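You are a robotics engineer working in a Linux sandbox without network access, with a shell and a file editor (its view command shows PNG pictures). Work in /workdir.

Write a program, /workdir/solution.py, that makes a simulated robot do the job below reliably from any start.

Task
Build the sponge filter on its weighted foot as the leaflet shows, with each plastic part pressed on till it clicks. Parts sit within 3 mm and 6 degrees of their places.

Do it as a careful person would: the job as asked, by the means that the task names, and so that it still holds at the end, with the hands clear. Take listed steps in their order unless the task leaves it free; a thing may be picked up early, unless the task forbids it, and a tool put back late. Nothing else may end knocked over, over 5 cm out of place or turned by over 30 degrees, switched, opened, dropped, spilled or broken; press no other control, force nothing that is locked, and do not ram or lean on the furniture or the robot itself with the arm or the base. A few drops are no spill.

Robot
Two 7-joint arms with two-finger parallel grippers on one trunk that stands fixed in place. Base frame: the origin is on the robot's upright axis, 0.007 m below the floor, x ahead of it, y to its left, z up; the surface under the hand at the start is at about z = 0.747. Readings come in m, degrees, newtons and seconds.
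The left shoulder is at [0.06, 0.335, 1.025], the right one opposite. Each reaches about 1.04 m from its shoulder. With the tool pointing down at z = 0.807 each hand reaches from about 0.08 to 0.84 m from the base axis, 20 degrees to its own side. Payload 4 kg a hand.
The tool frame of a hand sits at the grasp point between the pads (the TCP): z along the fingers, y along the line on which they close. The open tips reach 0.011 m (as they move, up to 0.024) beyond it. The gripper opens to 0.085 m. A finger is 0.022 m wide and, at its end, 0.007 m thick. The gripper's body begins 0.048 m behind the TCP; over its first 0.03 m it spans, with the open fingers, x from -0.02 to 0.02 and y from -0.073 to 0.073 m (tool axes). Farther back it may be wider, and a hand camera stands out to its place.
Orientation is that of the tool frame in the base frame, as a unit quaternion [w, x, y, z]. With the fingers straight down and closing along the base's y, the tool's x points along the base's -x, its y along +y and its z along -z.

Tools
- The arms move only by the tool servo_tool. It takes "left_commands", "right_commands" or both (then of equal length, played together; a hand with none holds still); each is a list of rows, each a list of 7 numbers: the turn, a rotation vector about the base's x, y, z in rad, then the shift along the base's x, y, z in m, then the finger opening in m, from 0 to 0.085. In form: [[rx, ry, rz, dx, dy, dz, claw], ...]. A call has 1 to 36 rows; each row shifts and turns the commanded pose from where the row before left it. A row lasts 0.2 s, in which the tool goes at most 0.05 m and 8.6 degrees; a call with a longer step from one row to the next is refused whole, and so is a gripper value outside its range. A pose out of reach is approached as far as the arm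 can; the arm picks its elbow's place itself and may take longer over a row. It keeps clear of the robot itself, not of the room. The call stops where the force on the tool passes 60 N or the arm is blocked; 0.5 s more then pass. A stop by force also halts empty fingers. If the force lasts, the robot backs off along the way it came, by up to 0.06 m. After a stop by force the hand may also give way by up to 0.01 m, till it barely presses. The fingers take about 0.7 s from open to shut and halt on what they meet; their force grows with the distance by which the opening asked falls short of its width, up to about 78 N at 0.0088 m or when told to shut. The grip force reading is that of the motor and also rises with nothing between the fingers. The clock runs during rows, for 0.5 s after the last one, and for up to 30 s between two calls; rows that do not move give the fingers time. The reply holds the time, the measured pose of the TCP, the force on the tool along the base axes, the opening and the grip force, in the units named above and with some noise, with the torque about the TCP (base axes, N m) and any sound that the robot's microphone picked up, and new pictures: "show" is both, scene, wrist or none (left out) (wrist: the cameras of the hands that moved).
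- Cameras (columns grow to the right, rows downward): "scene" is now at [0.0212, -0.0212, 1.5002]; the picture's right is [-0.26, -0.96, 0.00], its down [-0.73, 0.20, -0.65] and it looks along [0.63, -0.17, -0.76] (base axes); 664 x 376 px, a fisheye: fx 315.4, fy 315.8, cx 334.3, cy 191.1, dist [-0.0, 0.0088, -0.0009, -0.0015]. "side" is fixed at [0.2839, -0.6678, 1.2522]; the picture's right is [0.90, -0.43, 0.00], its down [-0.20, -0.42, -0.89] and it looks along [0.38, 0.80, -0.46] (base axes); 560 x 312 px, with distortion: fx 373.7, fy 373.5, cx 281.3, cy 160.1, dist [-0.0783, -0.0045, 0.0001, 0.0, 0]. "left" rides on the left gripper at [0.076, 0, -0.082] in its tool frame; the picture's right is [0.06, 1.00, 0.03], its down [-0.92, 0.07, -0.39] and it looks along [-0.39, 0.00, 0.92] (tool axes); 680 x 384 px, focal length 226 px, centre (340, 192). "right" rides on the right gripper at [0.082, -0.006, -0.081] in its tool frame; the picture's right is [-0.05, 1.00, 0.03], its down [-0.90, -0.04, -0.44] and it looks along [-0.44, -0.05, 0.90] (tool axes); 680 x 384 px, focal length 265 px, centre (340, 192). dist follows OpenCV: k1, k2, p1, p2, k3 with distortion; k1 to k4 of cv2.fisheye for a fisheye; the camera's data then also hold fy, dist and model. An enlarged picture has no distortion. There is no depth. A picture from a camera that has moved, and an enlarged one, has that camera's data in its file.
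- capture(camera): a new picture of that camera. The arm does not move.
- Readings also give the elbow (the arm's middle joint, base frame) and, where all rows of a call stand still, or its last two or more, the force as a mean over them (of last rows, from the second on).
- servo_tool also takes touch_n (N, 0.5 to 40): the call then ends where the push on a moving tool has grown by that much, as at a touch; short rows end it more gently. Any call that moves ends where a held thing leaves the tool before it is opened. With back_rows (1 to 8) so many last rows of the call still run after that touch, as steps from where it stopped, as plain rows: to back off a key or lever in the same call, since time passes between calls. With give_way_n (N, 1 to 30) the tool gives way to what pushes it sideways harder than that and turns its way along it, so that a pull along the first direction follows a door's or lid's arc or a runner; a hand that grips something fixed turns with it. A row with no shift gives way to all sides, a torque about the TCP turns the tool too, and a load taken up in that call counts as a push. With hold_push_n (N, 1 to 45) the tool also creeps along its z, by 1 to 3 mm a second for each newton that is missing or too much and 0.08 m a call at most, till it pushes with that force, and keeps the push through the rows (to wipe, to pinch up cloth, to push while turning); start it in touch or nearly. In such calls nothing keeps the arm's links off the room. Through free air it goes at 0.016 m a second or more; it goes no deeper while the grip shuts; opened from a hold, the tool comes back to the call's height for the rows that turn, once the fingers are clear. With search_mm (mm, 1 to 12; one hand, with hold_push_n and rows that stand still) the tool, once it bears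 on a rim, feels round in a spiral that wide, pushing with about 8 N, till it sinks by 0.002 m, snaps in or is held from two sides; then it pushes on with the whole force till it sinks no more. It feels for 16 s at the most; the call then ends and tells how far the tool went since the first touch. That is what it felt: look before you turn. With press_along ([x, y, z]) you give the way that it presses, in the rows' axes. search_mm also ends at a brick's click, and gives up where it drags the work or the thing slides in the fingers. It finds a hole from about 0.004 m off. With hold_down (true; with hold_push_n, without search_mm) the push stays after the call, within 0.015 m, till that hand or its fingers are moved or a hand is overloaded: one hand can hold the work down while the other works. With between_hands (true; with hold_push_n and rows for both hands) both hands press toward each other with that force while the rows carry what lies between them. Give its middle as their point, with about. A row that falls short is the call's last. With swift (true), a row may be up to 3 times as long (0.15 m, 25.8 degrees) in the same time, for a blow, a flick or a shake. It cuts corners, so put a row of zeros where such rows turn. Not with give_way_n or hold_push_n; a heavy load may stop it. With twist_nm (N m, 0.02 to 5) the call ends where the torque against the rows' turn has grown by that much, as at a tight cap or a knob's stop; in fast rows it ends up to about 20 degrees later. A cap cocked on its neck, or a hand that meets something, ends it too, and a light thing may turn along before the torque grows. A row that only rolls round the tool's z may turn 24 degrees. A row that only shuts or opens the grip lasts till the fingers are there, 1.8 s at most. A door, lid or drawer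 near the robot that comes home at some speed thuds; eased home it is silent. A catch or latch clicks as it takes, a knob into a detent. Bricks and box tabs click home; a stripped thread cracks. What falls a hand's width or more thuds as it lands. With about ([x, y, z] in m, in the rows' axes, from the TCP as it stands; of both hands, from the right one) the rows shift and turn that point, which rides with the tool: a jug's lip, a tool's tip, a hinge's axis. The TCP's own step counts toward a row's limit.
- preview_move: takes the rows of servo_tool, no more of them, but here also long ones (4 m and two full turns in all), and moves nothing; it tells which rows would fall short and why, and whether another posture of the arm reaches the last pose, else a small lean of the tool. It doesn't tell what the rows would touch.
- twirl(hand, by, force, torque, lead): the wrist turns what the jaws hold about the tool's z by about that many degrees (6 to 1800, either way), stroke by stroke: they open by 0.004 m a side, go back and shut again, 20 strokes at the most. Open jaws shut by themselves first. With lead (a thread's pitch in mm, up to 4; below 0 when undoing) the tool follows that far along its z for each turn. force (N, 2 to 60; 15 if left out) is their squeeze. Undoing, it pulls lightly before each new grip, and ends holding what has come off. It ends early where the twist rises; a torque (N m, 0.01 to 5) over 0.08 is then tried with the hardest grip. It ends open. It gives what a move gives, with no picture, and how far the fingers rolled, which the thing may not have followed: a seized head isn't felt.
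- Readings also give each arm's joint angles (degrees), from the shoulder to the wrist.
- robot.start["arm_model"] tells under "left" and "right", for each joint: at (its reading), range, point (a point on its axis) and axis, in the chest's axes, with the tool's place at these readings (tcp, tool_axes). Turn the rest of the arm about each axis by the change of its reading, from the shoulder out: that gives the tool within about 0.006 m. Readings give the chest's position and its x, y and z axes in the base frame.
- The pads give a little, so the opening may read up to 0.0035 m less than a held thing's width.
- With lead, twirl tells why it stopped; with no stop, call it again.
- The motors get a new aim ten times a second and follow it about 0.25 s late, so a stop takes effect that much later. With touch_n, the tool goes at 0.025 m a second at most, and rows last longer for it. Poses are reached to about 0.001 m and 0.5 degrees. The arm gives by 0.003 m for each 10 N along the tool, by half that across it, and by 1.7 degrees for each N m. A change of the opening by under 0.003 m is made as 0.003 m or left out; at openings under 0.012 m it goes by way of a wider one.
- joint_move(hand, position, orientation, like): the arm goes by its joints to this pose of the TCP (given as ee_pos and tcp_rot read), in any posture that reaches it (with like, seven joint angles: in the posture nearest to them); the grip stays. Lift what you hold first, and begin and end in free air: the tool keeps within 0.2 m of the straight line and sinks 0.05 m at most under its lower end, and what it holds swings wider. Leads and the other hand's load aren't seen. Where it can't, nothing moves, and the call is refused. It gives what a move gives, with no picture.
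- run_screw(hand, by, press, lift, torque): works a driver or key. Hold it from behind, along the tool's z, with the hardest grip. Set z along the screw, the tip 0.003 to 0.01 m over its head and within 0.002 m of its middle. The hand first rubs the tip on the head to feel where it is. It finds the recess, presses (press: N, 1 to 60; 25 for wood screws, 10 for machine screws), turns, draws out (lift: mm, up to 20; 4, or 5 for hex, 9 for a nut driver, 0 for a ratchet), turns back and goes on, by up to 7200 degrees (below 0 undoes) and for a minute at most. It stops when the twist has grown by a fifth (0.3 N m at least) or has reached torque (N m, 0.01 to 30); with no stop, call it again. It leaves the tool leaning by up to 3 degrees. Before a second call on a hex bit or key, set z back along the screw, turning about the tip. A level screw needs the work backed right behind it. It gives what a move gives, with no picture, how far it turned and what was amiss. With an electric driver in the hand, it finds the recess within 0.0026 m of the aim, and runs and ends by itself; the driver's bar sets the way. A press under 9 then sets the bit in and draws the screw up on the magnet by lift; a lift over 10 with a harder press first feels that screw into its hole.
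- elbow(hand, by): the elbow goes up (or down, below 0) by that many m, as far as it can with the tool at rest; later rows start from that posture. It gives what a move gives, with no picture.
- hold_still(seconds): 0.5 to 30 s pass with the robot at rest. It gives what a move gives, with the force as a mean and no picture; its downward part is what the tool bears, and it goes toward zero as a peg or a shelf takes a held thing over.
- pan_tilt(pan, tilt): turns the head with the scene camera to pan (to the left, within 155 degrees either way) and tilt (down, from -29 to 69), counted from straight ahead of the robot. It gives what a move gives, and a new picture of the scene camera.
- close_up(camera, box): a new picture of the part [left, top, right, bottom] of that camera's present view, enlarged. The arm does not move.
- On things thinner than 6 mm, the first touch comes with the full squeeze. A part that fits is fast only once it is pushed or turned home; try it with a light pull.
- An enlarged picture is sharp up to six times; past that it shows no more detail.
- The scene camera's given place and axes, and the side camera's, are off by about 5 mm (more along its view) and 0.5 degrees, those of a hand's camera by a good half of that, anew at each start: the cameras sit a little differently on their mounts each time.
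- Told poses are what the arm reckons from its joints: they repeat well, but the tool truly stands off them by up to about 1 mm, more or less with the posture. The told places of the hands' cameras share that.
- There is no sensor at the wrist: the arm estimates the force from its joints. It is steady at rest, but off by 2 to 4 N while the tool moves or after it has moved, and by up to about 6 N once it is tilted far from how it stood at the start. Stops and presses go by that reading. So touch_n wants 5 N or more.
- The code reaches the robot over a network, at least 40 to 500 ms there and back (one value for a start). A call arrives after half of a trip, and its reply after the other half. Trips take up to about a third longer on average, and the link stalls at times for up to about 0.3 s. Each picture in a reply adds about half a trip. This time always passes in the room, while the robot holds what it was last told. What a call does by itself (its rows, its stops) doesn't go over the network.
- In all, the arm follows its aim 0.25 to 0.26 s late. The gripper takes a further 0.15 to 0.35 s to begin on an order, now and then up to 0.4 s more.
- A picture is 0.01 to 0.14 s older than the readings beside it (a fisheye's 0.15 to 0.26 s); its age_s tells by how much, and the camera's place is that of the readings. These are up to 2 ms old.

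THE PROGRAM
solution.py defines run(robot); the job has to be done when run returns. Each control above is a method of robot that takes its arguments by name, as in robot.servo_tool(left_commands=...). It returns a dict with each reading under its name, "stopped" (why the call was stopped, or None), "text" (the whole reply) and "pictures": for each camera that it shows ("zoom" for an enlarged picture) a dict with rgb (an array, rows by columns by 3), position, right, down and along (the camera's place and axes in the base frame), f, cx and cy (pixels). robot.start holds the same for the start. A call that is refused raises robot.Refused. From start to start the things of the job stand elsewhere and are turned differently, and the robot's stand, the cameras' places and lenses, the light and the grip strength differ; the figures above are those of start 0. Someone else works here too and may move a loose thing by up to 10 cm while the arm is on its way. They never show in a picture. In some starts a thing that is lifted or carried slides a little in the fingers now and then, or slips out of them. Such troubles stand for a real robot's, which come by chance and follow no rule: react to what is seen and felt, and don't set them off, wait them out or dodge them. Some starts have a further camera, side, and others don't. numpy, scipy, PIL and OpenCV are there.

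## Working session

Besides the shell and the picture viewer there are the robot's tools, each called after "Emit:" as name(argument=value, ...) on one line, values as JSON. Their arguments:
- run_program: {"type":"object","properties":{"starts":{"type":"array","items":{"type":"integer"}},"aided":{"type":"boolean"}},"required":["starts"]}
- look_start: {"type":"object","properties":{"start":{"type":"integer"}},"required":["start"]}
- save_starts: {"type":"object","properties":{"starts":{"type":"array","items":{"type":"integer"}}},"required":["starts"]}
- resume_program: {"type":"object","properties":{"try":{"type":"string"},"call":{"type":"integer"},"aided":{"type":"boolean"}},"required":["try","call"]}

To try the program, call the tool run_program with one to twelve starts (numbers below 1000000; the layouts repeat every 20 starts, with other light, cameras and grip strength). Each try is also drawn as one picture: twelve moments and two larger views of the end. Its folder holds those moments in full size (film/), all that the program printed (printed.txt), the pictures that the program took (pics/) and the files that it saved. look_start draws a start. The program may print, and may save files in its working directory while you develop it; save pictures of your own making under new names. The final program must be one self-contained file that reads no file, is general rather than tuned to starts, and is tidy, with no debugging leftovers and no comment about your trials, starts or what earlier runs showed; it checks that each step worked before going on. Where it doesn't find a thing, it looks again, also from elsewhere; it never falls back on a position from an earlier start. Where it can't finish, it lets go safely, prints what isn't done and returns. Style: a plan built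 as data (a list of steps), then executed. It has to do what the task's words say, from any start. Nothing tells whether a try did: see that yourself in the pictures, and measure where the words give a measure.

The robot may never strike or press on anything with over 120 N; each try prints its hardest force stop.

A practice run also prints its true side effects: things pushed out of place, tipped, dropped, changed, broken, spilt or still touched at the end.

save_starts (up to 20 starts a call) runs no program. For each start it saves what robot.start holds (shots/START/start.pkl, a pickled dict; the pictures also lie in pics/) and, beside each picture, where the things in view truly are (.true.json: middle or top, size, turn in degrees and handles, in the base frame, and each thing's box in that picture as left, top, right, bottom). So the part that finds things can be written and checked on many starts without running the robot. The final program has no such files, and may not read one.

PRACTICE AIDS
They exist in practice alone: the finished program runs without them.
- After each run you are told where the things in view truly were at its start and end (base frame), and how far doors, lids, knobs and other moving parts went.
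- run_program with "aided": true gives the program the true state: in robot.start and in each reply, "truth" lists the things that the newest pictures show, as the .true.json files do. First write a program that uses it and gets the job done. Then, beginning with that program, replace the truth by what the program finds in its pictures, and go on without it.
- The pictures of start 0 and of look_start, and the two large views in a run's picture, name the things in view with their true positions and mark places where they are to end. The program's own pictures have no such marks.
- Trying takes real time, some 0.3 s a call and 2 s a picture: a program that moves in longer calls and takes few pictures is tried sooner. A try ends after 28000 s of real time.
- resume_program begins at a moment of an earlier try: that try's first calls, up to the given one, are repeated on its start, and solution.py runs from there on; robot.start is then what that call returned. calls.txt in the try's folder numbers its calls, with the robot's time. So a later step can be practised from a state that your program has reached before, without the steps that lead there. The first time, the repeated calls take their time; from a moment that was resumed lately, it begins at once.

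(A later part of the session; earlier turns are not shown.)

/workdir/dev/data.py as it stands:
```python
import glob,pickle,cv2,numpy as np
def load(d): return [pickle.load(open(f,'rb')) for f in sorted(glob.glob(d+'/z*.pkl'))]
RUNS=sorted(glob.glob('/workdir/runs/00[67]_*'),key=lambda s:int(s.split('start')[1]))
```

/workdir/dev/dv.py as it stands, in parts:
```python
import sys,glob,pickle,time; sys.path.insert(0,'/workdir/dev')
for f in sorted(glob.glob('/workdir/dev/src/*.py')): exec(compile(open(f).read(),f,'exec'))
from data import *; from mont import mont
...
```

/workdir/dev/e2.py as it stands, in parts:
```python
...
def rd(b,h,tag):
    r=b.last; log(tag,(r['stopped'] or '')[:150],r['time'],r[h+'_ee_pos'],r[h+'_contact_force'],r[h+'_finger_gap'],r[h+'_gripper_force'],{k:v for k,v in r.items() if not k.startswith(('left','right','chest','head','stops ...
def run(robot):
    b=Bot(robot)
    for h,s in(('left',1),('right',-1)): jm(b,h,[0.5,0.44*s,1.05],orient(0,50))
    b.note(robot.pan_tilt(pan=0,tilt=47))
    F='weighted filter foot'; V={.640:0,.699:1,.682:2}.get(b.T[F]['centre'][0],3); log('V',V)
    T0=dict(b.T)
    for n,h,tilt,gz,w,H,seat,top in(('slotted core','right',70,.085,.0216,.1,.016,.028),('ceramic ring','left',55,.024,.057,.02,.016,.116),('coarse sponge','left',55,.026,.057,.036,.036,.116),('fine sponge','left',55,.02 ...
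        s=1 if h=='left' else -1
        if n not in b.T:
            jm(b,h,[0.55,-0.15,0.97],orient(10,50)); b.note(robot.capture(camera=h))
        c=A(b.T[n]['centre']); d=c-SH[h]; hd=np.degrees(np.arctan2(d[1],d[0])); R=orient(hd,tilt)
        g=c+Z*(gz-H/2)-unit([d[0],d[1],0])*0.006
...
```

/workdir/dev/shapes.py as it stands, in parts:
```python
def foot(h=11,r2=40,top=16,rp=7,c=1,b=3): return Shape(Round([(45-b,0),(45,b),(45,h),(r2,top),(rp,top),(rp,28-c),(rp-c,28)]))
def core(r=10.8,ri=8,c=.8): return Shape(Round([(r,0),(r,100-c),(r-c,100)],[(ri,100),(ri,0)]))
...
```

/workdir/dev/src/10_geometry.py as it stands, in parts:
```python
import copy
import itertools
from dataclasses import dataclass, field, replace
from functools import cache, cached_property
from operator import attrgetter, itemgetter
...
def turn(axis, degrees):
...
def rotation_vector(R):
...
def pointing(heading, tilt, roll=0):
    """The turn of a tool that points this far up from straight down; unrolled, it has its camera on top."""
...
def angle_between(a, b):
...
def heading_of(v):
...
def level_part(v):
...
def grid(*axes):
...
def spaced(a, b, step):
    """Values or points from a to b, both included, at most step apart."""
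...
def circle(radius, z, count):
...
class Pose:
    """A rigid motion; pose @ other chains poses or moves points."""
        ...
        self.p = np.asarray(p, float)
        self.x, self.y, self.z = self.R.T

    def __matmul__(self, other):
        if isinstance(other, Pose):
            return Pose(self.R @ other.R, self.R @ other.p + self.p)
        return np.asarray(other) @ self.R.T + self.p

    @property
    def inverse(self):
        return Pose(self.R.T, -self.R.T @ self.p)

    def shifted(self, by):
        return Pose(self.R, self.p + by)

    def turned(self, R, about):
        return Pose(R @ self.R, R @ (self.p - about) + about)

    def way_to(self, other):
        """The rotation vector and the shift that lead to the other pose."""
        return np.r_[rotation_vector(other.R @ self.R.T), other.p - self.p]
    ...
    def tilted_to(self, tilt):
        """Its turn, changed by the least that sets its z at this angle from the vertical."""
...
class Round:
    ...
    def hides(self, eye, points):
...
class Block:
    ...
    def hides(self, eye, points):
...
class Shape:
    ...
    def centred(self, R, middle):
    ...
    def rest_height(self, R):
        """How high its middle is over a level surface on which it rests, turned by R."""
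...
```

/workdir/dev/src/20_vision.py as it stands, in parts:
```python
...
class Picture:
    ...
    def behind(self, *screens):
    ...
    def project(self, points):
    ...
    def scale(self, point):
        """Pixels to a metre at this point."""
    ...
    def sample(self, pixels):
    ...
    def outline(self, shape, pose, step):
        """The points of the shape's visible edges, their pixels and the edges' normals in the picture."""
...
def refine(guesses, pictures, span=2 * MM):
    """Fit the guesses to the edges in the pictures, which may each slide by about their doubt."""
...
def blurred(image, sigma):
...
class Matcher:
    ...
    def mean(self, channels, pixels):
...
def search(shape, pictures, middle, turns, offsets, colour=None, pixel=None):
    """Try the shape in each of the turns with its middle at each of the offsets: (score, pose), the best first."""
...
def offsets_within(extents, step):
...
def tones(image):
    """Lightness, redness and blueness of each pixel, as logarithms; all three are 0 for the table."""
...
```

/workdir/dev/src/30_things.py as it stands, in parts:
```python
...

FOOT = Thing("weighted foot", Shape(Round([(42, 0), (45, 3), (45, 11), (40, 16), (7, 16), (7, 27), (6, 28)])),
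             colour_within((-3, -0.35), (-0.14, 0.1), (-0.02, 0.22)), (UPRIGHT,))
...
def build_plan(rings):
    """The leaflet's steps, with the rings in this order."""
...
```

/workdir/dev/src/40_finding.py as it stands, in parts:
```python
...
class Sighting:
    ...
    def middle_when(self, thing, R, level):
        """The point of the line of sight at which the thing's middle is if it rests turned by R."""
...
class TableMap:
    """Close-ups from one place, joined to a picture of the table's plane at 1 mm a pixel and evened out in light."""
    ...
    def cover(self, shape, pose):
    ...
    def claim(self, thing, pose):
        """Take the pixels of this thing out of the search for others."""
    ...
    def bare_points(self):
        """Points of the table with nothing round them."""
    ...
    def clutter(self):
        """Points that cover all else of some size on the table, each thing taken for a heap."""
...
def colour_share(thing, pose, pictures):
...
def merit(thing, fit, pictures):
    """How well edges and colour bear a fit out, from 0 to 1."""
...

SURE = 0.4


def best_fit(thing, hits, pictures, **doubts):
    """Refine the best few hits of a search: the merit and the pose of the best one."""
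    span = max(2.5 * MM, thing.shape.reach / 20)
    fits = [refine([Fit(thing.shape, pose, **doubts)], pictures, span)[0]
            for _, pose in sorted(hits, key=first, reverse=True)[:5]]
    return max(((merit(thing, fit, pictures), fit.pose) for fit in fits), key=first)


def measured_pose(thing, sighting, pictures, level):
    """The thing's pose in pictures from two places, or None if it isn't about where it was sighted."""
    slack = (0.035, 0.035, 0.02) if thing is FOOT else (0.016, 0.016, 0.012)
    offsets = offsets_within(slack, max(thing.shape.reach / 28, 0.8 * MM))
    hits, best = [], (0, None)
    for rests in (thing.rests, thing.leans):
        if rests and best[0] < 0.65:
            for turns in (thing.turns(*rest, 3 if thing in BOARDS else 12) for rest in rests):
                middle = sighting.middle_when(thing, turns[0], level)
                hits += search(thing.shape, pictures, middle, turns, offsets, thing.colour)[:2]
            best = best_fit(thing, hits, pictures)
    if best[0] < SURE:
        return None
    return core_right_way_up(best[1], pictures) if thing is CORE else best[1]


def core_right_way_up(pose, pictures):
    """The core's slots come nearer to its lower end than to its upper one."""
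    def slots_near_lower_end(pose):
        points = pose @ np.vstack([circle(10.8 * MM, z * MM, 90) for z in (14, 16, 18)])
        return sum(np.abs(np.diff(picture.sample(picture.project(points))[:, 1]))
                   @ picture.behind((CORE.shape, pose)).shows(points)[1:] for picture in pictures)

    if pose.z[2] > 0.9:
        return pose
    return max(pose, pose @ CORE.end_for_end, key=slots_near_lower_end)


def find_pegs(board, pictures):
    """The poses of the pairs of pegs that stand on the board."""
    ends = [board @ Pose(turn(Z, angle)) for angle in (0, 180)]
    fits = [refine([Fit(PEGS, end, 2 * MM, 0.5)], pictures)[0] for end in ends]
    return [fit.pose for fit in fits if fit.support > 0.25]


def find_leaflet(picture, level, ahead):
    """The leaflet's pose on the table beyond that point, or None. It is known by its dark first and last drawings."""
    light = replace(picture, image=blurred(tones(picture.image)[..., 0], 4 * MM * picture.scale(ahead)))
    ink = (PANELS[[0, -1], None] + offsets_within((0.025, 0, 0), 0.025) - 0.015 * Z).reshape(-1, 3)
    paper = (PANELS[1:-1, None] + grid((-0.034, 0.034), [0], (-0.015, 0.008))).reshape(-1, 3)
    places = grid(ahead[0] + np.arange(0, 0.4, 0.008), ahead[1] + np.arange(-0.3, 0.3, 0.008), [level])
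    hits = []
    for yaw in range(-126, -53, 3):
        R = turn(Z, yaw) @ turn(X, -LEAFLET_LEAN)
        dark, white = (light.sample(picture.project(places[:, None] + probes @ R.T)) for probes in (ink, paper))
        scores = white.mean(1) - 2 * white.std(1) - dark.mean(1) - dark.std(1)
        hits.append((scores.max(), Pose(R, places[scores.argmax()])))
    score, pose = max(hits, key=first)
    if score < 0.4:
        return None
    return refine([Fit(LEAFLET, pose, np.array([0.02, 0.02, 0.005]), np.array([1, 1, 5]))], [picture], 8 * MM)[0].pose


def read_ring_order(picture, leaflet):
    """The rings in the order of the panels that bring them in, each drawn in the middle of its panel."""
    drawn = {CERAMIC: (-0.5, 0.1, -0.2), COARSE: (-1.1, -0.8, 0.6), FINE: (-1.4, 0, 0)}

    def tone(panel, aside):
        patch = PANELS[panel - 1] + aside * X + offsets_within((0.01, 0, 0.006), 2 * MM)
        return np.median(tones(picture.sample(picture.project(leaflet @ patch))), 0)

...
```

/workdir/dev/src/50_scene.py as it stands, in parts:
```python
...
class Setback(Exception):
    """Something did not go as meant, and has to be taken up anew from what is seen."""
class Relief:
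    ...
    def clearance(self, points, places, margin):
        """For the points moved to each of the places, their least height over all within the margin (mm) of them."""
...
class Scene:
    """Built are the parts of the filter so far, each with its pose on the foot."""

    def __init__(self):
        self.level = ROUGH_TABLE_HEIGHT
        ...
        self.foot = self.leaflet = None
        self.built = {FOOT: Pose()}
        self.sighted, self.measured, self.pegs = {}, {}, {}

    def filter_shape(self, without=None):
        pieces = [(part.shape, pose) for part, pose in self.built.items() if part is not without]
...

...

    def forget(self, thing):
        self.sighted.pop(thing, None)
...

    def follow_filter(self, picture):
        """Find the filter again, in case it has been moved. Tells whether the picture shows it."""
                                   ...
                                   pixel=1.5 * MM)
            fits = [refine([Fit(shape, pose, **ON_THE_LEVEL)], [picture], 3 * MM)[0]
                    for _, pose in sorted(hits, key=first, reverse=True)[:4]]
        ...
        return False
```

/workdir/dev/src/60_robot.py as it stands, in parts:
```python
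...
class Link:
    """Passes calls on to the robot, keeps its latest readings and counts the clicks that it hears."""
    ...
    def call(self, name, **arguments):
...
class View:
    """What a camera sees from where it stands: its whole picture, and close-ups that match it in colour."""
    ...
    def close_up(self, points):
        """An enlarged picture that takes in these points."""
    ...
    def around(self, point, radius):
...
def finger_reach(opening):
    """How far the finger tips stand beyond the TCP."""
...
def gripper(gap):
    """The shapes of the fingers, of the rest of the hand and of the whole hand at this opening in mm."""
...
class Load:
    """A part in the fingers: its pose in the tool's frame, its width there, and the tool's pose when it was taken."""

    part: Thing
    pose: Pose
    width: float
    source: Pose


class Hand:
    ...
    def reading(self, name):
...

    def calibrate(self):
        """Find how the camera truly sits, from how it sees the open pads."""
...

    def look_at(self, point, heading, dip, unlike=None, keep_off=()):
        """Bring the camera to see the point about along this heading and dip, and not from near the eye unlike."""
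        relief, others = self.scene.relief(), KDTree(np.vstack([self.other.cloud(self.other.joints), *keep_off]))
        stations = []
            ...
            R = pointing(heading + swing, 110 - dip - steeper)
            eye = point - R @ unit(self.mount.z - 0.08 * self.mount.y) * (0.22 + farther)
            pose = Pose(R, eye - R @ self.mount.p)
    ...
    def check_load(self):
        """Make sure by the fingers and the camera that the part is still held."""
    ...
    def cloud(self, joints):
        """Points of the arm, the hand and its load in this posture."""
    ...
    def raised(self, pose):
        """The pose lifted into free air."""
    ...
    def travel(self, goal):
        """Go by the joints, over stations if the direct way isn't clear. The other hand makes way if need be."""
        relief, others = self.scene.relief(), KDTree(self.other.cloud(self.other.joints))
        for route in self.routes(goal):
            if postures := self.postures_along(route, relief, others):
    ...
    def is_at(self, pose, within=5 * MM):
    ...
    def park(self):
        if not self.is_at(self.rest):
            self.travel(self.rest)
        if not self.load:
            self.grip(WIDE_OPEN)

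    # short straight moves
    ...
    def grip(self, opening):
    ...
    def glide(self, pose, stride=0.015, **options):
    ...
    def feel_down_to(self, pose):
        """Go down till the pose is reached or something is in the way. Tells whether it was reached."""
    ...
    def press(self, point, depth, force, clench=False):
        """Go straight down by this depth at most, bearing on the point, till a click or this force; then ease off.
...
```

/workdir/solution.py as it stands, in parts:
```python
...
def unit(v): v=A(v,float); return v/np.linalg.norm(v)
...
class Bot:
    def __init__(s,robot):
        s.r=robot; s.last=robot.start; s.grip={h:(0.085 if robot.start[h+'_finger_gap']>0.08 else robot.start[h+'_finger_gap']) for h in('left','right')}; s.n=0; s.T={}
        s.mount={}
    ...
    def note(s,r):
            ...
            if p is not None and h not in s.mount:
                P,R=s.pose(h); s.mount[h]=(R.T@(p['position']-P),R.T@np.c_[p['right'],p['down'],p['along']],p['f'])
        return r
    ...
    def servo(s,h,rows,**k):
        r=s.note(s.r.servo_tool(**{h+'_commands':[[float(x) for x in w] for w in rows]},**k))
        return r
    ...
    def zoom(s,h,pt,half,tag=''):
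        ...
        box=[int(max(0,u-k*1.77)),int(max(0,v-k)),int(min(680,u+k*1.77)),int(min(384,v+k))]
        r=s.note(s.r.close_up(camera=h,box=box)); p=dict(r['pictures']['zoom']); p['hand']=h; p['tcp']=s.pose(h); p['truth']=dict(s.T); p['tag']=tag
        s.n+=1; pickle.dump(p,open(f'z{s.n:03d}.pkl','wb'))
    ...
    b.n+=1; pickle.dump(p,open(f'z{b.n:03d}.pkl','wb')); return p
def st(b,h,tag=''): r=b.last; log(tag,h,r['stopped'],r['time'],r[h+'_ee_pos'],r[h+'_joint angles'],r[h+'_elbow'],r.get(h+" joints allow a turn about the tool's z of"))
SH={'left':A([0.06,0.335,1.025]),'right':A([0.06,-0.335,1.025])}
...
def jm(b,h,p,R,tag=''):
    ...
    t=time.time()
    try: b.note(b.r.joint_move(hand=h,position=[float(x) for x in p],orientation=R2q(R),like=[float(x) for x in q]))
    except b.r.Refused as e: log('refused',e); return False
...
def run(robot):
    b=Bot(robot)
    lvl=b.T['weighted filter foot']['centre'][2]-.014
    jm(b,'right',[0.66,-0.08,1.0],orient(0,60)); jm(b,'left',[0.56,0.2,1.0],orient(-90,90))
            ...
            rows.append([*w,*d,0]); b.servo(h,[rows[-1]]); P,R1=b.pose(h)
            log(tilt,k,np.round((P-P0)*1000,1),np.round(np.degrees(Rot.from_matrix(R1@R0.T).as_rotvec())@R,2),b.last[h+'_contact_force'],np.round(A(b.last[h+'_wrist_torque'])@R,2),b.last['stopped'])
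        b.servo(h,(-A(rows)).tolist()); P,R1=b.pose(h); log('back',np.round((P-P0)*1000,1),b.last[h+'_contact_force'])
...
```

```bash
cd /workdir; cat > dev/src/70_grasping.py <<'E'
# ---------------------------------------------------------------- choosing a grasp

MOUNTING_SLANTS = 30, 45, 55, 65, 75, 83, 90, 100
ANY_SLANTS = range(-180, 180, 15)
GRIP_DEPTHS = 2, 3, 4, 5, 6, 7, 8, 10, 12, 15, 18
WORKING_HEADING = 50


@dataclass
class Grasp:
    """The hand takes the part from its pose to its goal; hold is the tool's pose in the part's frame."""

    cost: float
    hand: Hand
    part: Thing
    pose: Pose
    hold: Pose
    width: float
    opening: float
    goal: Pose


def holds(pinch, slants):
    """Turns of the tool in the part's frame, each with places for the TCP and how poorly the pads bear there."""
    heights, depths = grid(np.arange(pinch.low - 4, pinch.high + 7, 2.0), GRIP_DEPTHS).T[..., None]
    along = np.linspace(pinch.low, pinch.high, 60) - heights
    for slant in slants:
        inward = depths + along * np.cos(np.radians(slant))
        bearing = (abs(along * np.sin(np.radians(slant))) < 10.5) & (inward > 1.5) & (inward < 36)
        length, depth = bearing.mean(1) * (pinch.high - pinch.low), (inward * bearing).sum(1) / bearing.sum(1).clip(1)
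        costs = 8 * (1 - length / 18).clip(0) ** 2 + 10 * (1 - depth / 12).clip(0) ** 2
        for azimuth in pinch.azimuths:
            R = pinch.frame.R @ pointing(azimuth, slant)
            places = pinch.frame @ (heights * MM * Z) + (depths * MM - finger_reach(pinch.width * MM)) * R[:, 2]
            yield R, places[length > 4], costs[length > 4]


def crowding(relief, rest_of_relief, width, opening, R, places):
    """How cramped a hand, turned by R, is at each place as it closes from the opening to the width (both in mm).

    The rest of the relief is what is left of it without the part. Where the hand would touch, the cost is infinite.
    """
    fingers, body, closed = (shape.skin @ R.T for shape in (*gripper(opening)[:2], gripper(width)[0]))
    costs = np.full(len(places), np.inf)
    tight = relief.clearance(fingers, places, 2)
    free = tight > 0.7 * MM
    if free.any():
        easy, bulk = relief.clearance(fingers, places[free], 5), relief.clearance(body, places[free], 8)
        closing = rest_of_relief.clearance(closed, places[free], 2)
        costs[free] = np.where((bulk > 3 * MM) & (closing > 0.4 * MM), 2 * (easy < 0) + (1 - bulk / 0.02).clip(0)
                               + (1 - np.minimum(tight[free], closing) / (3 * MM)).clip(0), np.inf)
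    return costs


def alike_poses(part, pose):
    """The poses in which the part looks the same; a round part is spun so that its -x is its upper side."""
    poses = [pose, pose @ part.end_for_end] if part.reversible else [pose]
    if not part.round:
        return poses
    return [Pose(turn(Z, heading_of(pose.z)) @ turn(Y, angle_between(Z, pose.z)), pose.p) for pose in poses]


def forward_of(tool):
    """The level direction in which a hand with its camera on top faces."""
    return unit(level_part(tool.x + tool.z))


def plan_grasp(scene, hands, part, slants, goals_from, rise):
    """The best grasp that takes the part from where it is to one of its goals, entered from this far above; or None."""
    relief, rest_of_relief = scene.relief(), scene.relief(without=part)
    picks = []
    for hand, pose, pinch in itertools.product(hands, alike_poses(part, scene.measured[part]), part.pinches):
        for R, places, costs in holds(pinch, slants):
            tool = pose @ Pose(R, places.mean(0))
            if tool.z[2] > -0.15 or abs(tool.y[2]) > 0.55:
                continue
            strain = 0.5 * hand.arm.strain(tool, tool.shifted(0.07 * Z)) + 15 * tool.y[2] ** 2
            for spare, extra in ((14, 0), (8, 1)) if strain < np.inf else ():
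                gaps = round(pinch.width), round(pinch.width) + spare
                total = costs + strain + extra + crowding(relief, rest_of_relief, *gaps, tool.R, pose @ places)
                if total.min() < np.inf:
                    picks.append((total.min(), hand, pose, pinch, gaps, R, places[total < np.inf], total[total < np.inf]))
    grasps = []
    for least, hand, pose, pinch, gaps, R, places, costs in sorted(picks, key=first):
        if any(grasp.cost < least + 0.5 for grasp in grasps):
            break
        for goal in goals_from(pose):
            tool = goal @ Pose(R, places.mean(0))
            aside = heading_of(forward_of(tool)) + hand.outward * WORKING_HEADING
            if abs(aside) < 100 and abs(tool.y[2]) < 0.55:
                strain = 0.5 * hand.arm.strain(tool, tool.shifted(rise * Z)) + (aside / 30) ** 2 + 2 * tool.z[2] ** 2
                if strain < np.inf:
                    total = costs + strain + crowding(rest_of_relief, rest_of_relief, *gaps, tool.R, goal @ places)
                    grasps.append(Grasp(total.min(), hand, part, pose, Pose(R, places[total.argmin()]),
                                        pinch.width * MM, gaps[1] * MM, goal))
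    return min((grasp for grasp in grasps if grasp.cost < np.inf), key=attrgetter("cost"), default=None)
E
cat > dev/src/80_surveying.py <<'E'
# ---------------------------------------------------------------- looking round

HEAD_TILT = 47
HEAD_TILES = (0.17, 0.65), (-0.25, 0.21), (-0.72, -0.21)


def shift_in(picture, shape, pose, slack, colour=None):
    """By how much, across the line of sight, the picture shows the shape off this pose."""
    middle, pixel = pose @ shape.middle, max(shape.reach / 90, 0.4 * MM)
    ray = unit(middle - picture.camera.p)
    aside = unit(np.cross(ray, picture.camera.y))
    offsets = offsets_within((slack, slack), pixel) @ [aside, np.cross(ray, aside)]
    return search(shape, [replace(picture, doubt=0)], middle, [pose.R], offsets, colour, pixel)[0][1].p - pose.p


class Surveyor:
    """Keeps the scene up to date with the cameras of the head and of the hands."""

    def __init__(self, link, scene, hands):
        self.link, self.scene, self.hands = link, scene, hands
        self.head_correction = Pose()

    def begin(self):
        """Find the leaflet, the foot and the table's height. Tells the order of the rings."""
        scene = self.scene
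        for hand in self.hands:
            hand.calibrate()
        self.link.call("pan_tilt", pan=0, tilt=HEAD_TILT)
        self.locate_leaflet()
        sighting = self.locate(FOOT)
        scene.foot = Pose(p=scene.measured[FOOT].p)
        scene.level = scene.foot.p[2]
        seen = sighting.middle_when(FOOT, scene.foot.R, scene.level)
        if sighting.eye[0] < WORK_AREA[0][0]:
            self.head_correction = self.head_correction.shifted(scene.foot @ FOOT.shape.middle - seen)
        return read_ring_order(self.locate_leaflet(), scene.leaflet)

    def head_view(self):
        for hand in self.hands:
            hand.park()
        screens = tuple((hand.shape, hand.pose) for hand in self.hands)
        return View(self.link, "scene", self.head_correction, self.scene.bare, screens=screens)

    def views_ahead(self):
        yield self.head_view()
        for hand in self.hands:
            hand.travel(Pose(pointing(-15 * hand.outward, 80), (0.6, 0.25 * hand.outward, 1.0)))
            yield hand.view(MM)

    def locate_leaflet(self):
        """Find the leaflet and give a close-up of it."""
        scene = self.scene
        places = grid(spaced(0.6, 1.05, 0.008), spaced(-0.45, 0.45, 0.008), [scene.level])
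        for view in self.views_ahead():
            pose = find_leaflet(view.close_up(grid((0.7, 1.1), (-0.55, 0.55), (scene.level, scene.level + 0.2))), places)
            if pose:
                picture = view.around(pose @ LEAFLET.middle, 0.28)
                scene.leaflet = fitted_leaflet(picture, pose)
                return picture
        raise Setback("the leaflet is not to be seen")

    def overviews(self, wanted):
        """Sightings of the wanted thing: from the head, which notes all else too, then from one place after another."""
        scene, view = self.scene, self.head_view()
        table = TableMap([view.close_up(grid((0.4, 0.7, 1.0), tile, [scene.level])) for tile in HEAD_TILES], scene.level)
        if scene.foot:
            scene.follow_filter(table.chart)
        yield scene.take_in(table)[wanted]
        for point in grid((0.6, 0.8, 0.45), (-0.2, 0.2, 0, -0.45, 0.45), [scene.level]):
            hand = self.hand_for(point)
            with suppress(Setback):
                hand.look_at(point, heading_of(point - hand.arm.shoulder), 60, distance=0.32)
                table = TableMap([hand.view(MM).whole.behind(*scene.screens())], scene.level)
                yield table.sightings(wanted)[:1]

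    def hand_for(self, point):
        return min(self.hands, key=lambda hand: np.linalg.norm(point - hand.arm.shoulder))

    def locate(self, thing):
        """Find the thing, and measure it and what stands near it. Gives the sighting that led to it."""
        scene, tried = self.scene, []
        for sightings in self.overviews(thing):
            for sighting in sightings[:3]:
                if sighting.score > 0.35 and sum(np.linalg.norm(sighting.pose.p - place) < 0.03 for place in tried) < 2:
                    tried.append(sighting.pose.p)
                    if self.measure(thing, sighting):
                        for other in scene.neighbours(thing, 0.06):
                            if other not in scene.measured and scene.foot:
                                self.measure(other, scene.sighted[other][0])
                        return sighting
        raise Setback(f"the {thing.name} is not to be found")

    def measure(self, thing, sighting):
        """Look at a sighted thing from two sides. Tells whether it is there."""
        scene, point = self.scene, sighting.pose @ thing.shape.middle
        scene.sighted[thing] = [sighting]
        hand, wholes, close_ups = self.hand_for(point), [], []
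        try:
            for swing in (35, -35):
                hand.look_at(point, heading_of(point - hand.arm.shoulder) + swing * hand.outward, 55,
                             unlike=wholes[0].camera.p if wholes else None)
                view = hand.view(1.5 * MM)
                wholes.append(view.whole.behind(*scene.screens()))
                close_ups.append(view.around(point, thing.shape.reach + 0.025).behind(*scene.screens()))
        except Setback:
            return False
        if not scene.measure(thing, close_ups):
            return False
        for other in scene.neighbours(thing, 0.12) if scene.foot else ():
            middle = scene.sighted[other][0].pose @ other.shape.middle
            if other not in scene.measured and all(angle_between(middle - p.camera.p, p.camera.z) < 50 for p in wholes):
                scene.measure(other, wholes)
        return True

    def look_again(self, hand, part, pose):
        """The pose of a part that the hand is about to take, as its camera now sees it."""
        picture = hand.view(0.7 * MM).around(pose @ part.shape.middle, part.shape.reach + 0.012)
        picture = picture.behind(*self.scene.screens())
        guesses = pose, pose.shifted(shift_in(picture, part.shape, pose, 8 * MM, part.colour))
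        sure, pose = best_fit(part, guesses, [picture], shift=3 * MM, swing=1)
        if sure < 0.3:
            raise Setback(f"the {part.name} is no longer where it was")
        return pose

    def watch(self, hand, height, across=None, keep_off=()):
        """Bring a free hand to see the filter at this height, if need be from across that heading."""
        scene = self.scene
        heading = -hand.outward * WORKING_HEADING if across is None else across - hand.outward * 115
        for _ in range(2):
            before = scene.foot.p
            hand.look_at(before + height * Z, heading, 25, distance=0.24, keep_off=keep_off)
            if not scene.follow_filter(hand.view(MM).whole):
                raise Setback("the filter is not where it was")
            if np.linalg.norm(scene.foot.p - before) < 0.02:
                break

    def pictures_of_filter(self, hand, points, *screens):
        """Close-ups of these points by both hands, with the filter's place and the cameras brought to agree."""
        scene = self.scene
        points = np.vstack([points, scene.top + offsets_within((0.02, 0.02, 0.02), 0.04) - 0.01 * Z])
        pictures = [each.view(0.7 * MM).close_up(points) for each in (hand, hand.other)]
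        shape = scene.filter_shape()
        shape.middle, shape.reach = scene.foot.inverse @ scene.top, 0.045
        shifts = [shift_in(picture.behind(*screens), shape, scene.foot, 0.01) for picture in pictures]
        rays = [unit(scene.top - picture.camera.p) for picture in pictures]
        across = [np.eye(3) - np.outer(ray, ray) for ray in rays]
        shift = np.linalg.solve(5 * across[0] + across[1] + 0.05 * np.eye(3), 5 * shifts[0] + shifts[1])
        scene.foot = scene.foot.shifted(shift)
        return [replace(picture, camera=picture.camera.shifted(flat @ shift - own))
                for picture, flat, own in zip(pictures, across, shifts)]

    def part_at_filter(self, part, pictures, guesses, offsets, **doubts):
        """The pose of a part near one of the guesses, fitted together with the filter's top; None if it isn't there."""
        scene, shape, socket = self.scene, part.shape, self.scene.socket
        in_view = [picture.behind((scene.filter_shape(), scene.foot)) for picture in pictures]
        hits = [search(shape, in_view, guess @ shape.middle, [guess.R], offsets, part.colour, max(shape.reach / 45, 0.5 * MM))[0]
                for guess in guesses]
        sure, pose = best_fit(part, [guesses[0], *best_poses(hits, 3)], in_view, **doubts)
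        if sure < 0.3 or colour_share(part, pose, in_view) < 0.25:
            return None
        rest = [(scene.filter_shape(without=socket), scene.foot)] if socket is not FOOT else []
        fits = refine([Fit(socket.shape, scene.foot @ scene.built[socket], 0.5 * MM, np.array([0.3, 0.3, 5])),
                       Fit(shape, pose, **doubts)], [picture.behind(*rest) for picture in pictures], 1.2 * MM)
        if fits[0].support < 0.25:
            raise Setback("the top of the filter is not to be seen")
        scene.foot = scene.foot.shifted(fits[0].pose @ (socket.shape.height * Z) - scene.top)
        return fits[1].pose

    def measure_load(self, hand):
        """See how the part sits in the fingers and where the filter is, from this hand and the watching one."""
        part, tool = hand.load.part, hand.pose
        held = tool @ hand.load.pose
        points = held @ (1.3 * (part.shape.corners - part.shape.middle) + part.shape.middle)
        pictures = self.pictures_of_filter(hand, points, (part.shape, held))
        guesses = [held.turned(turn(tool.y, angle), tool.p) for angle in sorted(range(-24, 25, 6), key=abs)]
        pose = self.part_at_filter(part, pictures, guesses, offsets_within((0.012, 0.002, 0.012), 0.6 * MM) @ tool.R.T,
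                                   shift=np.array([0.01, 0.002, 0.01]), swing=np.array([0.5, 15, 0.5]), axes=tool.R)
        if pose is None:
            hand.check_load()
            raise Setback(f"the {part.name} sits badly in the fingers")
        hand.load.pose = tool.inverse @ pose

    def inspect(self, step):
        """The pose of the step's part on the foot, seen by both hands; None if it isn't on the filter."""
        scene, part = self.scene, step.part
        for hand in sorted(self.hands, key=lambda hand: np.linalg.norm(hand.pose.p - scene.top)):
            self.watch(hand, step.mouth)
        heights = spaced(step.seat, step.mouth, 0.012)
        span = np.vstack([circle(part.shape.radius + 0.01, z, 8) for z in (step.seat - 0.01, step.mouth + part.shape.height)])
        pictures = self.pictures_of_filter(self.hands[0], scene.foot @ span)
        guesses = [scene.foot @ Pose(R, height * Z) for height in heights for R in part.turns(*UPRIGHT, 20)]
        pose = self.part_at_filter(part, pictures, guesses, offsets_within((0.003, 0.003, 0.007), 0.5 * MM), swing=10)
        return pose and scene.foot.inverse @ pose
E
cat > dev/src/90_building.py <<'E'
# ---------------------------------------------------------------- building

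ATTEMPTS = 5
HOVER = 4 * MM
ENTRY = 5 * MM
HOME_WITHIN = 1.8 * MM
GENTLE_FORCE, CLICK_FORCE = 10, 50


class Builder:
    def __init__(self, robot):
        self.link, self.scene = Link(robot), Scene()
        self.hands = left, right = [Hand(self.link, self.scene, side) for side in ("left", "right")]
        left.other, right.other = right, left
        self.surveyor = Surveyor(self.link, self.scene, self.hands)

    def persist(self, action):
        """Do the action; after a setback, free the hands and try it anew."""
        for attempts_left in reversed(range(ATTEMPTS)):
            try:
                return action()
            except Setback as setback:
                print(f"Setback: {setback}.")
                self.free_hands()
                if not attempts_left:
                    raise

    def free_hands(self):
        for hand in self.hands:
            with suppress(Setback):
                if hand.load:
                    hand.glide(hand.raised(hand.pose))
                    self.set_down(hand, hand.load.source)
            with suppress(Setback):
                if hand.load:
                    hand.feel_down_to(hand.pose.shifted((self.scene.level - hand.pose.p[2]) * Z))
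                    self.let_go(hand)
                hand.glide(hand.raised(hand.pose))

    def withdraw(self):
        for hand in self.hands * 2:
            with suppress(Setback):
                hand.park()

    def perform(self, step):
        """Put the step's part on, and see and hear that it is home."""
        clicks, offered = self.link.clicks, False

        def attempt():
            nonlocal offered
            pose = self.surveyor.inspect(step) if offered else None
            if pose is None:
                offered = False
                grasp = self.fetch(step)
                offered = True
                self.mount(step, grasp)
                pose = self.surveyor.inspect(step)
            for pushes_left in reversed(range(3)):
                if pose is None:
                    raise Setback(f"the {step.part.name} is not on the filter")
                if pose.p[2] < step.seat + HOME_WITHIN and (self.link.clicks > clicks or not step.clicks):
                    return self.scene.add(step, pose)
                if pushes_left:
                    self.push(step, pose)
                    pose = self.surveyor.inspect(step)
            raise Setback(f"the {step.part.name} does not go home")

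        self.persist(attempt)

    # from the table into the hand

    def fetch(self, step):
        """Take the part in a grasp with which it can be put on. Where there is none, first move it to a free spot."""
        scene, part = self.scene, step.part
        for _ in range(3):
            self.surveyor.locate(part)
            seats = [scene.foot @ Pose(turn(Z, yaw), step.seat * Z) for yaw in range(0, 360, 10)]
            grasp = plan_grasp(scene, self.hands, part, MOUNTING_SLANTS, lambda pose: seats, step.mouth - step.seat + 0.03)
            if grasp:
                self.pick(grasp)
                return grasp
            self.move_aside(part)
        raise Setback(f"there is no way to take the {part.name}")

    def move_aside(self, part):
        """Set the part down on a free spot; or, if it can't be taken, a part that is in its way."""
        scene = self.scene
        spots = scene.free_spots()
        for mover in (part, *scene.neighbours(part, 0.06)):
            def goals_from(pose):
                tilt = angle_between(Z, pose.z)
                rests = [rest[0] for rest in mover.rests] + [180] * mover.reversible
                R = pose.tilted_to(min(rests, key=lambda rest: abs(rest - tilt)))
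                return [mover.shape.centred(turn(Z, yaw) @ R, spot + (mover.shape.rest_height(R) + 1.5 * MM) * Z)
                        for spot in spots for yaw in range(0, 360, 30)]

            if mover in scene.measured and (grasp := plan_grasp(scene, self.hands, mover, ANY_SLANTS, goals_from, 0.06)):
                self.pick(grasp)
                return self.set_down(grasp.hand, grasp.goal @ grasp.hold)
        raise Setback(f"there is no room to take the {part.name}")

    def pick(self, grasp):
        hand, part, tool = grasp.hand, grasp.part, grasp.pose @ grasp.hold
        hand.other.park()
        hand.grip(grasp.opening)
        rise = hand.raised(tool).p - tool.p
        hand.travel(tool.shifted(rise))
        pose = self.surveyor.look_again(hand, part, grasp.pose)
        hand.glide((pose @ grasp.hold).shifted(rise))
        if not hand.feel_down_to(pose @ grasp.hold):
            raise Setback(f"something is in the way to the {part.name}")
        pose = self.surveyor.look_again(hand, part, pose)
        if not hand.is_at(pose @ grasp.hold, 6 * MM):
            raise Setback(f"the {part.name} is not between the fingers")
        hand.glide(Pose(hand.pose.R, pose @ grasp.hold.p))
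        hand.grip(grasp.width - part.squeeze)
        hand.load = Load(part, grasp.hold.inverse, grasp.width, grasp.opening, hand.pose)
        self.scene.forget(part)
        hand.glide(hand.raised(hand.pose))
        hand.check_load()

    def set_down(self, hand, tool):
        hand.travel(hand.raised(tool))
        hand.feel_down_to(tool)
        self.scene.measured[hand.load.part] = hand.pose @ hand.load.pose
        self.let_go(hand)

    def let_go(self, hand):
        """Open the fingers and draw them back from the part, then up."""
        opening, hand.load = hand.load.opening, None
        hand.grip(opening)
        hand.glide(hand.pose.shifted(0.005 * Z - 0.045 * hand.pose.z))
        hand.glide(hand.raised(hand.pose))

    # from the hand onto the filter

    def mount(self, step, grasp):
        hand, scene = grasp.hand, self.scene
        for attempts_left in reversed(range(3)):
            try:
                self.enter(step, hand, grasp.goal.R)
                break
            except Setback:
                if not (hand.load and attempts_left):
                    raise
                hand.glide(hand.raised(hand.pose))
        end = (hand.pose @ hand.load.pose).p
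        depth = end[2] - scene.foot.p[2] - step.seat
        if step.clicks:
            hand.press(end, depth + 3 * MM, CLICK_FORCE, clench=True)
        else:
            hand.press(end, depth - 0.5 * MM, GENTLE_FORCE)
        scene.measured[step.part] = hand.pose @ hand.load.pose
        self.let_go(hand)

    def enter(self, step, hand, R):
        """Bring the part, turned by R, over the filter under the eyes of both hands, and start it on."""
        scene = self.scene

        def over():
            return Pose(R, scene.foot.p + (step.mouth + HOVER) * Z) @ hand.load.pose.inverse

        way = [over().shifted(height * Z) @ hand.points() for height in (step.seat - step.mouth, 0, 0.05)]
        self.surveyor.watch(hand.other, step.mouth, heading_of(forward_of(over())), way)
        stand_off = self.stand_off(hand, over())
        hand.travel(hand.raised(stand_off))
        hand.glide(stand_off)
        self.surveyor.measure_load(hand)
        home = over().shifted((step.seat - step.mouth) * Z)
        if scene.relief().clearance(hand.shape.skin @ home.R.T, home.p, 2)[0] < 0 or hand.arm.strain(home) == np.inf:
            raise Setback(f"the {step.part.name} has slid too far in the fingers")
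        hand.glide(over().shifted(5 * MM * Z))
        for _ in range(4):
            hand.glide(over())
            self.surveyor.measure_load(hand)
            if hand.is_at(over(), 1.2 * MM):
                break
        else:
            raise Setback(f"the {step.part.name} does not come in line with the filter")
        hand.glide(over())
        clicks = self.link.clicks
        sunk = hand.press((hand.pose @ hand.load.pose).p, HOVER + ENTRY, GENTLE_FORCE)
        if sunk < HOVER + ENTRY / 2 and self.link.clicks == clicks:
            raise Setback(f"the {step.part.name} catches on the rim")

    def stand_off(self, hand, over):
        """A pose of the tool near the one over the filter, from which its camera sees past the part to the top."""
        rim = self.scene.top + np.vstack([circle(0.011, z, 12) for z in (0, -0.01)])

        def cost(tool):
            eye = tool @ hand.mount.p
            hidden = hand.shape.hides(tool, eye, rim) | hand.load.part.shape.hides(tool @ hand.load.pose, eye, rim)
            return 8 * hidden.mean() + np.linalg.norm(tool.p - over.p) / 0.05 + 0.2 * hand.arm.strain(tool, tool.shifted(0.04 * Z))

        return min((over.shifted(up * Z - back * forward_of(over))
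                    for back, up in grid((0, 0.02, 0.035, 0.05, 0.07), (0.006, 0.025, 0.05))), key=cost)

    def push(self, step, pose):
        """Push a part that stands proud down from above: a ring with a finger on each side of the core."""
        scene, ring_like = self.scene, step.part in RINGS
        scene.measured[step.part] = scene.foot @ pose
        top, relief = scene.foot @ pose @ (step.part.shape.height * Z), scene.relief()
        gap, slant, inset = (32, 60, 0) if ring_like else (0, 90, 0.015)
        contact = np.array([-0.011, 0, finger_reach(gap * MM) - inset])
        stations = []
        for hand, heading in itertools.product(self.hands, range(-90, 91, 10)):
            R = pointing(heading, slant)
            tool = Pose(R, top + HOVER * Z - R @ contact)
            if relief.clearance(gripper(gap)[1].skin @ R.T, tool.p, 8)[0] > 0.01:
                stations.append((hand.arm.strain(tool, tool.shifted(0.04 * Z)), hand, tool))
        strain, hand, tool = min(stations, key=first, default=(np.inf, None, None))
        if strain == np.inf:
            raise Setback(f"there is no way to push the {step.part.name}")
        hand.other.park()
        hand.grip(gap * MM)
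        hand.travel(hand.raised(tool))
        self.surveyor.confirm_filter(hand)
        hand.feel_down_to(tool)
        hand.press(top, HOVER + pose.p[2] - step.seat + 5 * MM, CLICK_FORCE if step.clicks else GENTLE_FORCE)
        hand.glide(hand.raised(hand.pose))


def run(robot):
    builder, to_do = Builder(robot), build_plan(RINGS)
    try:
        to_do = build_plan(builder.persist(builder.surveyor.begin))
        while to_do:
            builder.perform(to_do[0])
            print(f"The {to_do.pop(0).part.name} is home.")
        print("The sponge filter is built.")
    except Setback as setback:
        print(f"Stopped, as {setback}. Not put on: {', '.join(step.part.name for step in to_do)}.")
    builder.withdraw()
E
python3 - <<'E'
def sub(f,a,b,n=1):
    f='/workdir/dev/src/'+f; s=open(f).read(); assert s.count(a)==n,(f,a,s.count(a)); open(f,'w').write(s.replace(a,b))
open('/workdir/dev/ed.py','w').write('''import glob
def sub(k,a,b,n=1):
    f=glob.glob('/workdir/dev/src/%s*'%k)[0] if str(k)[0].isdigit() else k; s=open(f).read(); assert s.count(a)==n,(f,a,s.count(a)); open(f,'w').write(s.replace(a,b))
def cut(k,a,b,new):
    f=glob.glob('/workdir/dev/src/%s*'%k)[0] if str(k)[0].isdigit() else k; s=open(f).read(); assert s.count(a)==1,(a,s.count(a)); i=s.index(a); j=s.index(b,i) if b else len(s); open(f,'w').write(s[:i]+new+s[j:])
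''')
import sys; sys.path.insert(0,'/workdir/dev')
from ed import *
sub(10,'import itertools\n','import itertools\nfrom contextlib import suppress\n')
cut(40,'SURE = 0.4','def core_right_way_up','''SURE = 0.4
ON_THE_LEVEL = {"shift": np.array([0.02, 0.02, 0.0001]), "swing": np.array([0.03, 0.03, 10])}


def best_poses(hits, count):
    return [pose for _, pose in sorted(hits, key=first, reverse=True)[:count]]


def best_fit(thing, guesses, pictures, **doubts):
    """Refine each of these poses: the merit and the pose of the best fit."""
    span = max(2 * MM, thing.shape.reach / 20)
    fits = [refine([Fit(thing.shape, pose, **doubts)], pictures, span)[0] for pose in guesses]
    return max(((merit(thing, fit, pictures), fit.pose) for fit in fits), key=first)


def measured_pose(thing, sighting, pictures, level):
    """The thing's pose in pictures from two places, or None if it isn't about where it was sighted."""
    slack, step, doubts = (0.035, 0.035, 0.02) if thing is FOOT else (0.018, 0.018, 0.012), 12, {}
    if thing in BOARDS:
        slack, step, doubts = (0.02, 0.02, 0), 3, ON_THE_LEVEL
    offsets = offsets_within(slack, max(thing.shape.reach / 28, 0.8 * MM))
    hits, best = [], (0, None)
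    for rests in (thing.rests, thing.leans):
        if rests and best[0] < 0.65:
            for turns in (thing.turns(*rest, step) for rest in rests):
                middle = sighting.middle_when(thing, turns[0], level)
                hits += search(thing.shape, pictures, middle, turns, offsets, thing.colour)[:2]
            best = best_fit(thing, best_poses(hits, 5), pictures, **doubts)
    if best[0] < SURE:
        return None
    return core_right_way_up(best[1], pictures) if thing is CORE else best[1]


''')
cut(40,'def find_leaflet','def read_ring_order','''def find_leaflet(picture, places):
    """The rough pose of the leaflet at one of these places, or None. It is known by its dark first and last drawings."""
    light = replace(picture, image=blurred(tones(picture.image)[..., 0], 4 * MM * picture.scale(places.mean(0))))
    ink = (PANELS[[0, -1], None] + offsets_within((0.025, 0, 0), 0.025) - 0.01 * Z).reshape(-1, 3)
    paper = (PANELS[1:-1, None] + grid((-0.034, 0.034), [0], (-0.015, 0.008))).reshape(-1, 3)
    hits = []
    for yaw in range(-126, -53, 3):
        R = turn(Z, yaw) @ turn(X, -LEAFLET_LEAN)
        dark, white = (light.sample(picture.project(places[:, None] + probes @ R.T)) for probes in (ink, paper))
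        scores = white.mean(1) - 2 * white.std(1) - dark.mean(1) - dark.std(1)
        hits.append((scores.max(), Pose(R, places[scores.argmax()])))
    score, pose = max(hits, key=first)
    return pose if score > 0.4 else None


def fitted_leaflet(picture, rough):
    turns = [turn(Z, yaw) @ rough.R for yaw in range(-12, 13)]
    hits = search(LEAFLET, [picture], rough @ LEAFLET.middle, turns, offsets_within((0.03, 0.03, 0), 2 * MM), pixel=2.5 * MM)
    return refine([Fit(LEAFLET, hits[0][1], **ON_THE_LEVEL)], [picture], 4 * MM)[0].pose


''')
cut(50,'    def forget','    def follow_filter','''    def take_in(self, table):
        """Note anew from a map of the table where all loose things seem to be. Gives their sightings."""
        self.sighted, self.measured, self.pegs = {}, {}, {}
        for screen in self.screens():
            table.cover(*screen)
        for thing in (*PARTS, *BOARDS):
            if not (self.foot and thing in self.built):
                self.sighted[thing] = table.sightings(thing)
                for sighting in self.sighted[thing][:1]:
                    table.claim(thing, sighting.pose)
        for thing, sightings in self.sighted.items():
            for sighting in sightings[:1]:
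                table.cover(thing.shape, sighting.pose)
        self.bare, self.clutter = table.bare_points(), table.clutter()
        return self.sighted

    def measure(self, thing, pictures):
        """Find a sighted thing's pose in pictures from two places. Tells whether they show it."""
        pose = measured_pose(thing, self.sighted[thing][0], pictures, self.level)
        if pose is None:
            return False
        lowest = (pose @ thing.shape.corners)[:, 2].min()
        gap = min(lowest - self.level, lowest - self.level - BOARD_HEIGHT, key=abs)
        self.measured[thing] = pose.shifted(-gap * Z) if self.foot and gap < 3 * MM else pose
        if thing in BOARDS:
            self.pegs[thing] = find_pegs(pose, pictures)
        else:
            self.clutter = self.clutter[np.linalg.norm(level_part(self.clutter - pose.p), axis=1) > 0.07]
        return True

    def neighbours(self, thing, within):
        """The sighted things that come within this distance of the thing, the nearest first."""
        middle = self.sighted[thing][0].pose @ thing.shape.middle
        gaps = {other: np.linalg.norm(level_part(seen[0].pose @ other.shape.skin - middle), axis=1).min() - thing.shape.radius
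                for other, seen in self.sighted.items() if seen and other is not thing}
        return sorted((other for other in gaps if gaps[other] < within), key=gaps.get)

    def free_spots(self):
        """A bare spot with room round it in easy reach of each hand."""
        spots = self.bare[self.relief().clearance(np.zeros((1, 3)), self.bare, 60) > -MM]
        return [min(spots, key=lambda spot: np.hypot(spot[0] - 0.52, spot[1] - y)) for y in (-0.1, 0.1) if len(spots)]

    def forget(self, thing):
        self.sighted.pop(thing, None)
        self.measured.pop(thing, None)

    def add(self, step, pose):
        """Note that the step's part, seen at this pose on the foot, is home."""
        self.forget(step.part)
        self.built[step.part] = Pose(pose.tilted_to(0), step.seat * Z + (0 if step.clicks else level_part(pose.p)))
        if step.clicks:
            self.socket = step.part

''')
sub(50,'''"""Built are the parts of the filter so far, each with its pose on the foot."""''','''"""Built are the parts of the filter so far, with their poses on the foot; the socket is the last that clicked."""''')
sub(50,'''        self.built = {FOOT: Pose()}
''','''        self.built, self.socket = {FOOT: Pose()}, FOOT
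''')
sub(50,'''    def filter_shape(''','''    @property
    def top(self):
        return self.foot @ self.built[self.socket] @ (self.socket.shape.height * Z)

    def filter_shape(''')
cut(50,'            fits = [refine([Fit(shape, pose, **ON',None,'''            fits = [refine([Fit(shape, pose, **ON_THE_LEVEL)], [picture], 3 * MM)[0] for pose in best_poses(hits, 3)]
            best = max(fits, key=attrgetter("support"), default=None)
            if best and best.support > SURE:
                if np.linalg.norm(best.pose.p - self.foot.p) > 6 * MM:
                    self.foot = Pose(self.foot.R, best.pose.p)
                return True
        return False
''')
sub(60,'''    """A part in the fingers: its pose in the tool's frame, its width there, and the tool's pose when it was taken."""
''','''    """A held part with its pose in the tool's frame. It was taken from this opening, with the tool at the source."""
''')
sub(60,'''    width: float
    source''','''    width: float
    opening: float
    source''')
sub(60,'def look_at(self, point, heading, dip, unlike','def look_at(self, point, heading, dip, distance=0.22, unlike')
sub(60,'(0.22 + farther)','(distance + farther)')
sub(60,'''        relief, others = self.scene.relief(), KDTree(np.vstack([self.other.cloud''','''        self.grip(WIDE_OPEN)
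        relief, others = self.scene.relief(), KDTree(np.vstack([self.other.cloud''')
sub(60,'''        relief, others = self.scene.relief(), KDTree(self.other.cloud(self.other.joints))
''','''        if self.is_at(goal):
            return
        relief, others = self.scene.relief(), KDTree(self.other.cloud(self.other.joints))
''')
sub(60,'''        if not self.is_at(self.rest):
            self.travel(self.rest)
''','''        self.travel(self.rest)
''')
sub(80,'''            if not scene.follow_filter(hand.view(MM).whole):
                raise Setback("the filter is not where it was")
            if np.linalg.norm(scene.foot.p - before) < 0.02:
                break
''','''            with suppress(Setback):
                return self.confirm_filter(hand)
        raise Setback("the filter is not to be seen")

    def confirm_filter(self, hand):
        before = self.scene.foot.p
        if not self.scene.follow_filter(hand.view(MM).whole) or np.linalg.norm(self.scene.foot.p - before) > 0.012:
            raise Setback("the filter is not where it was")
''')
sub(80,'''            before = scene.foot.p
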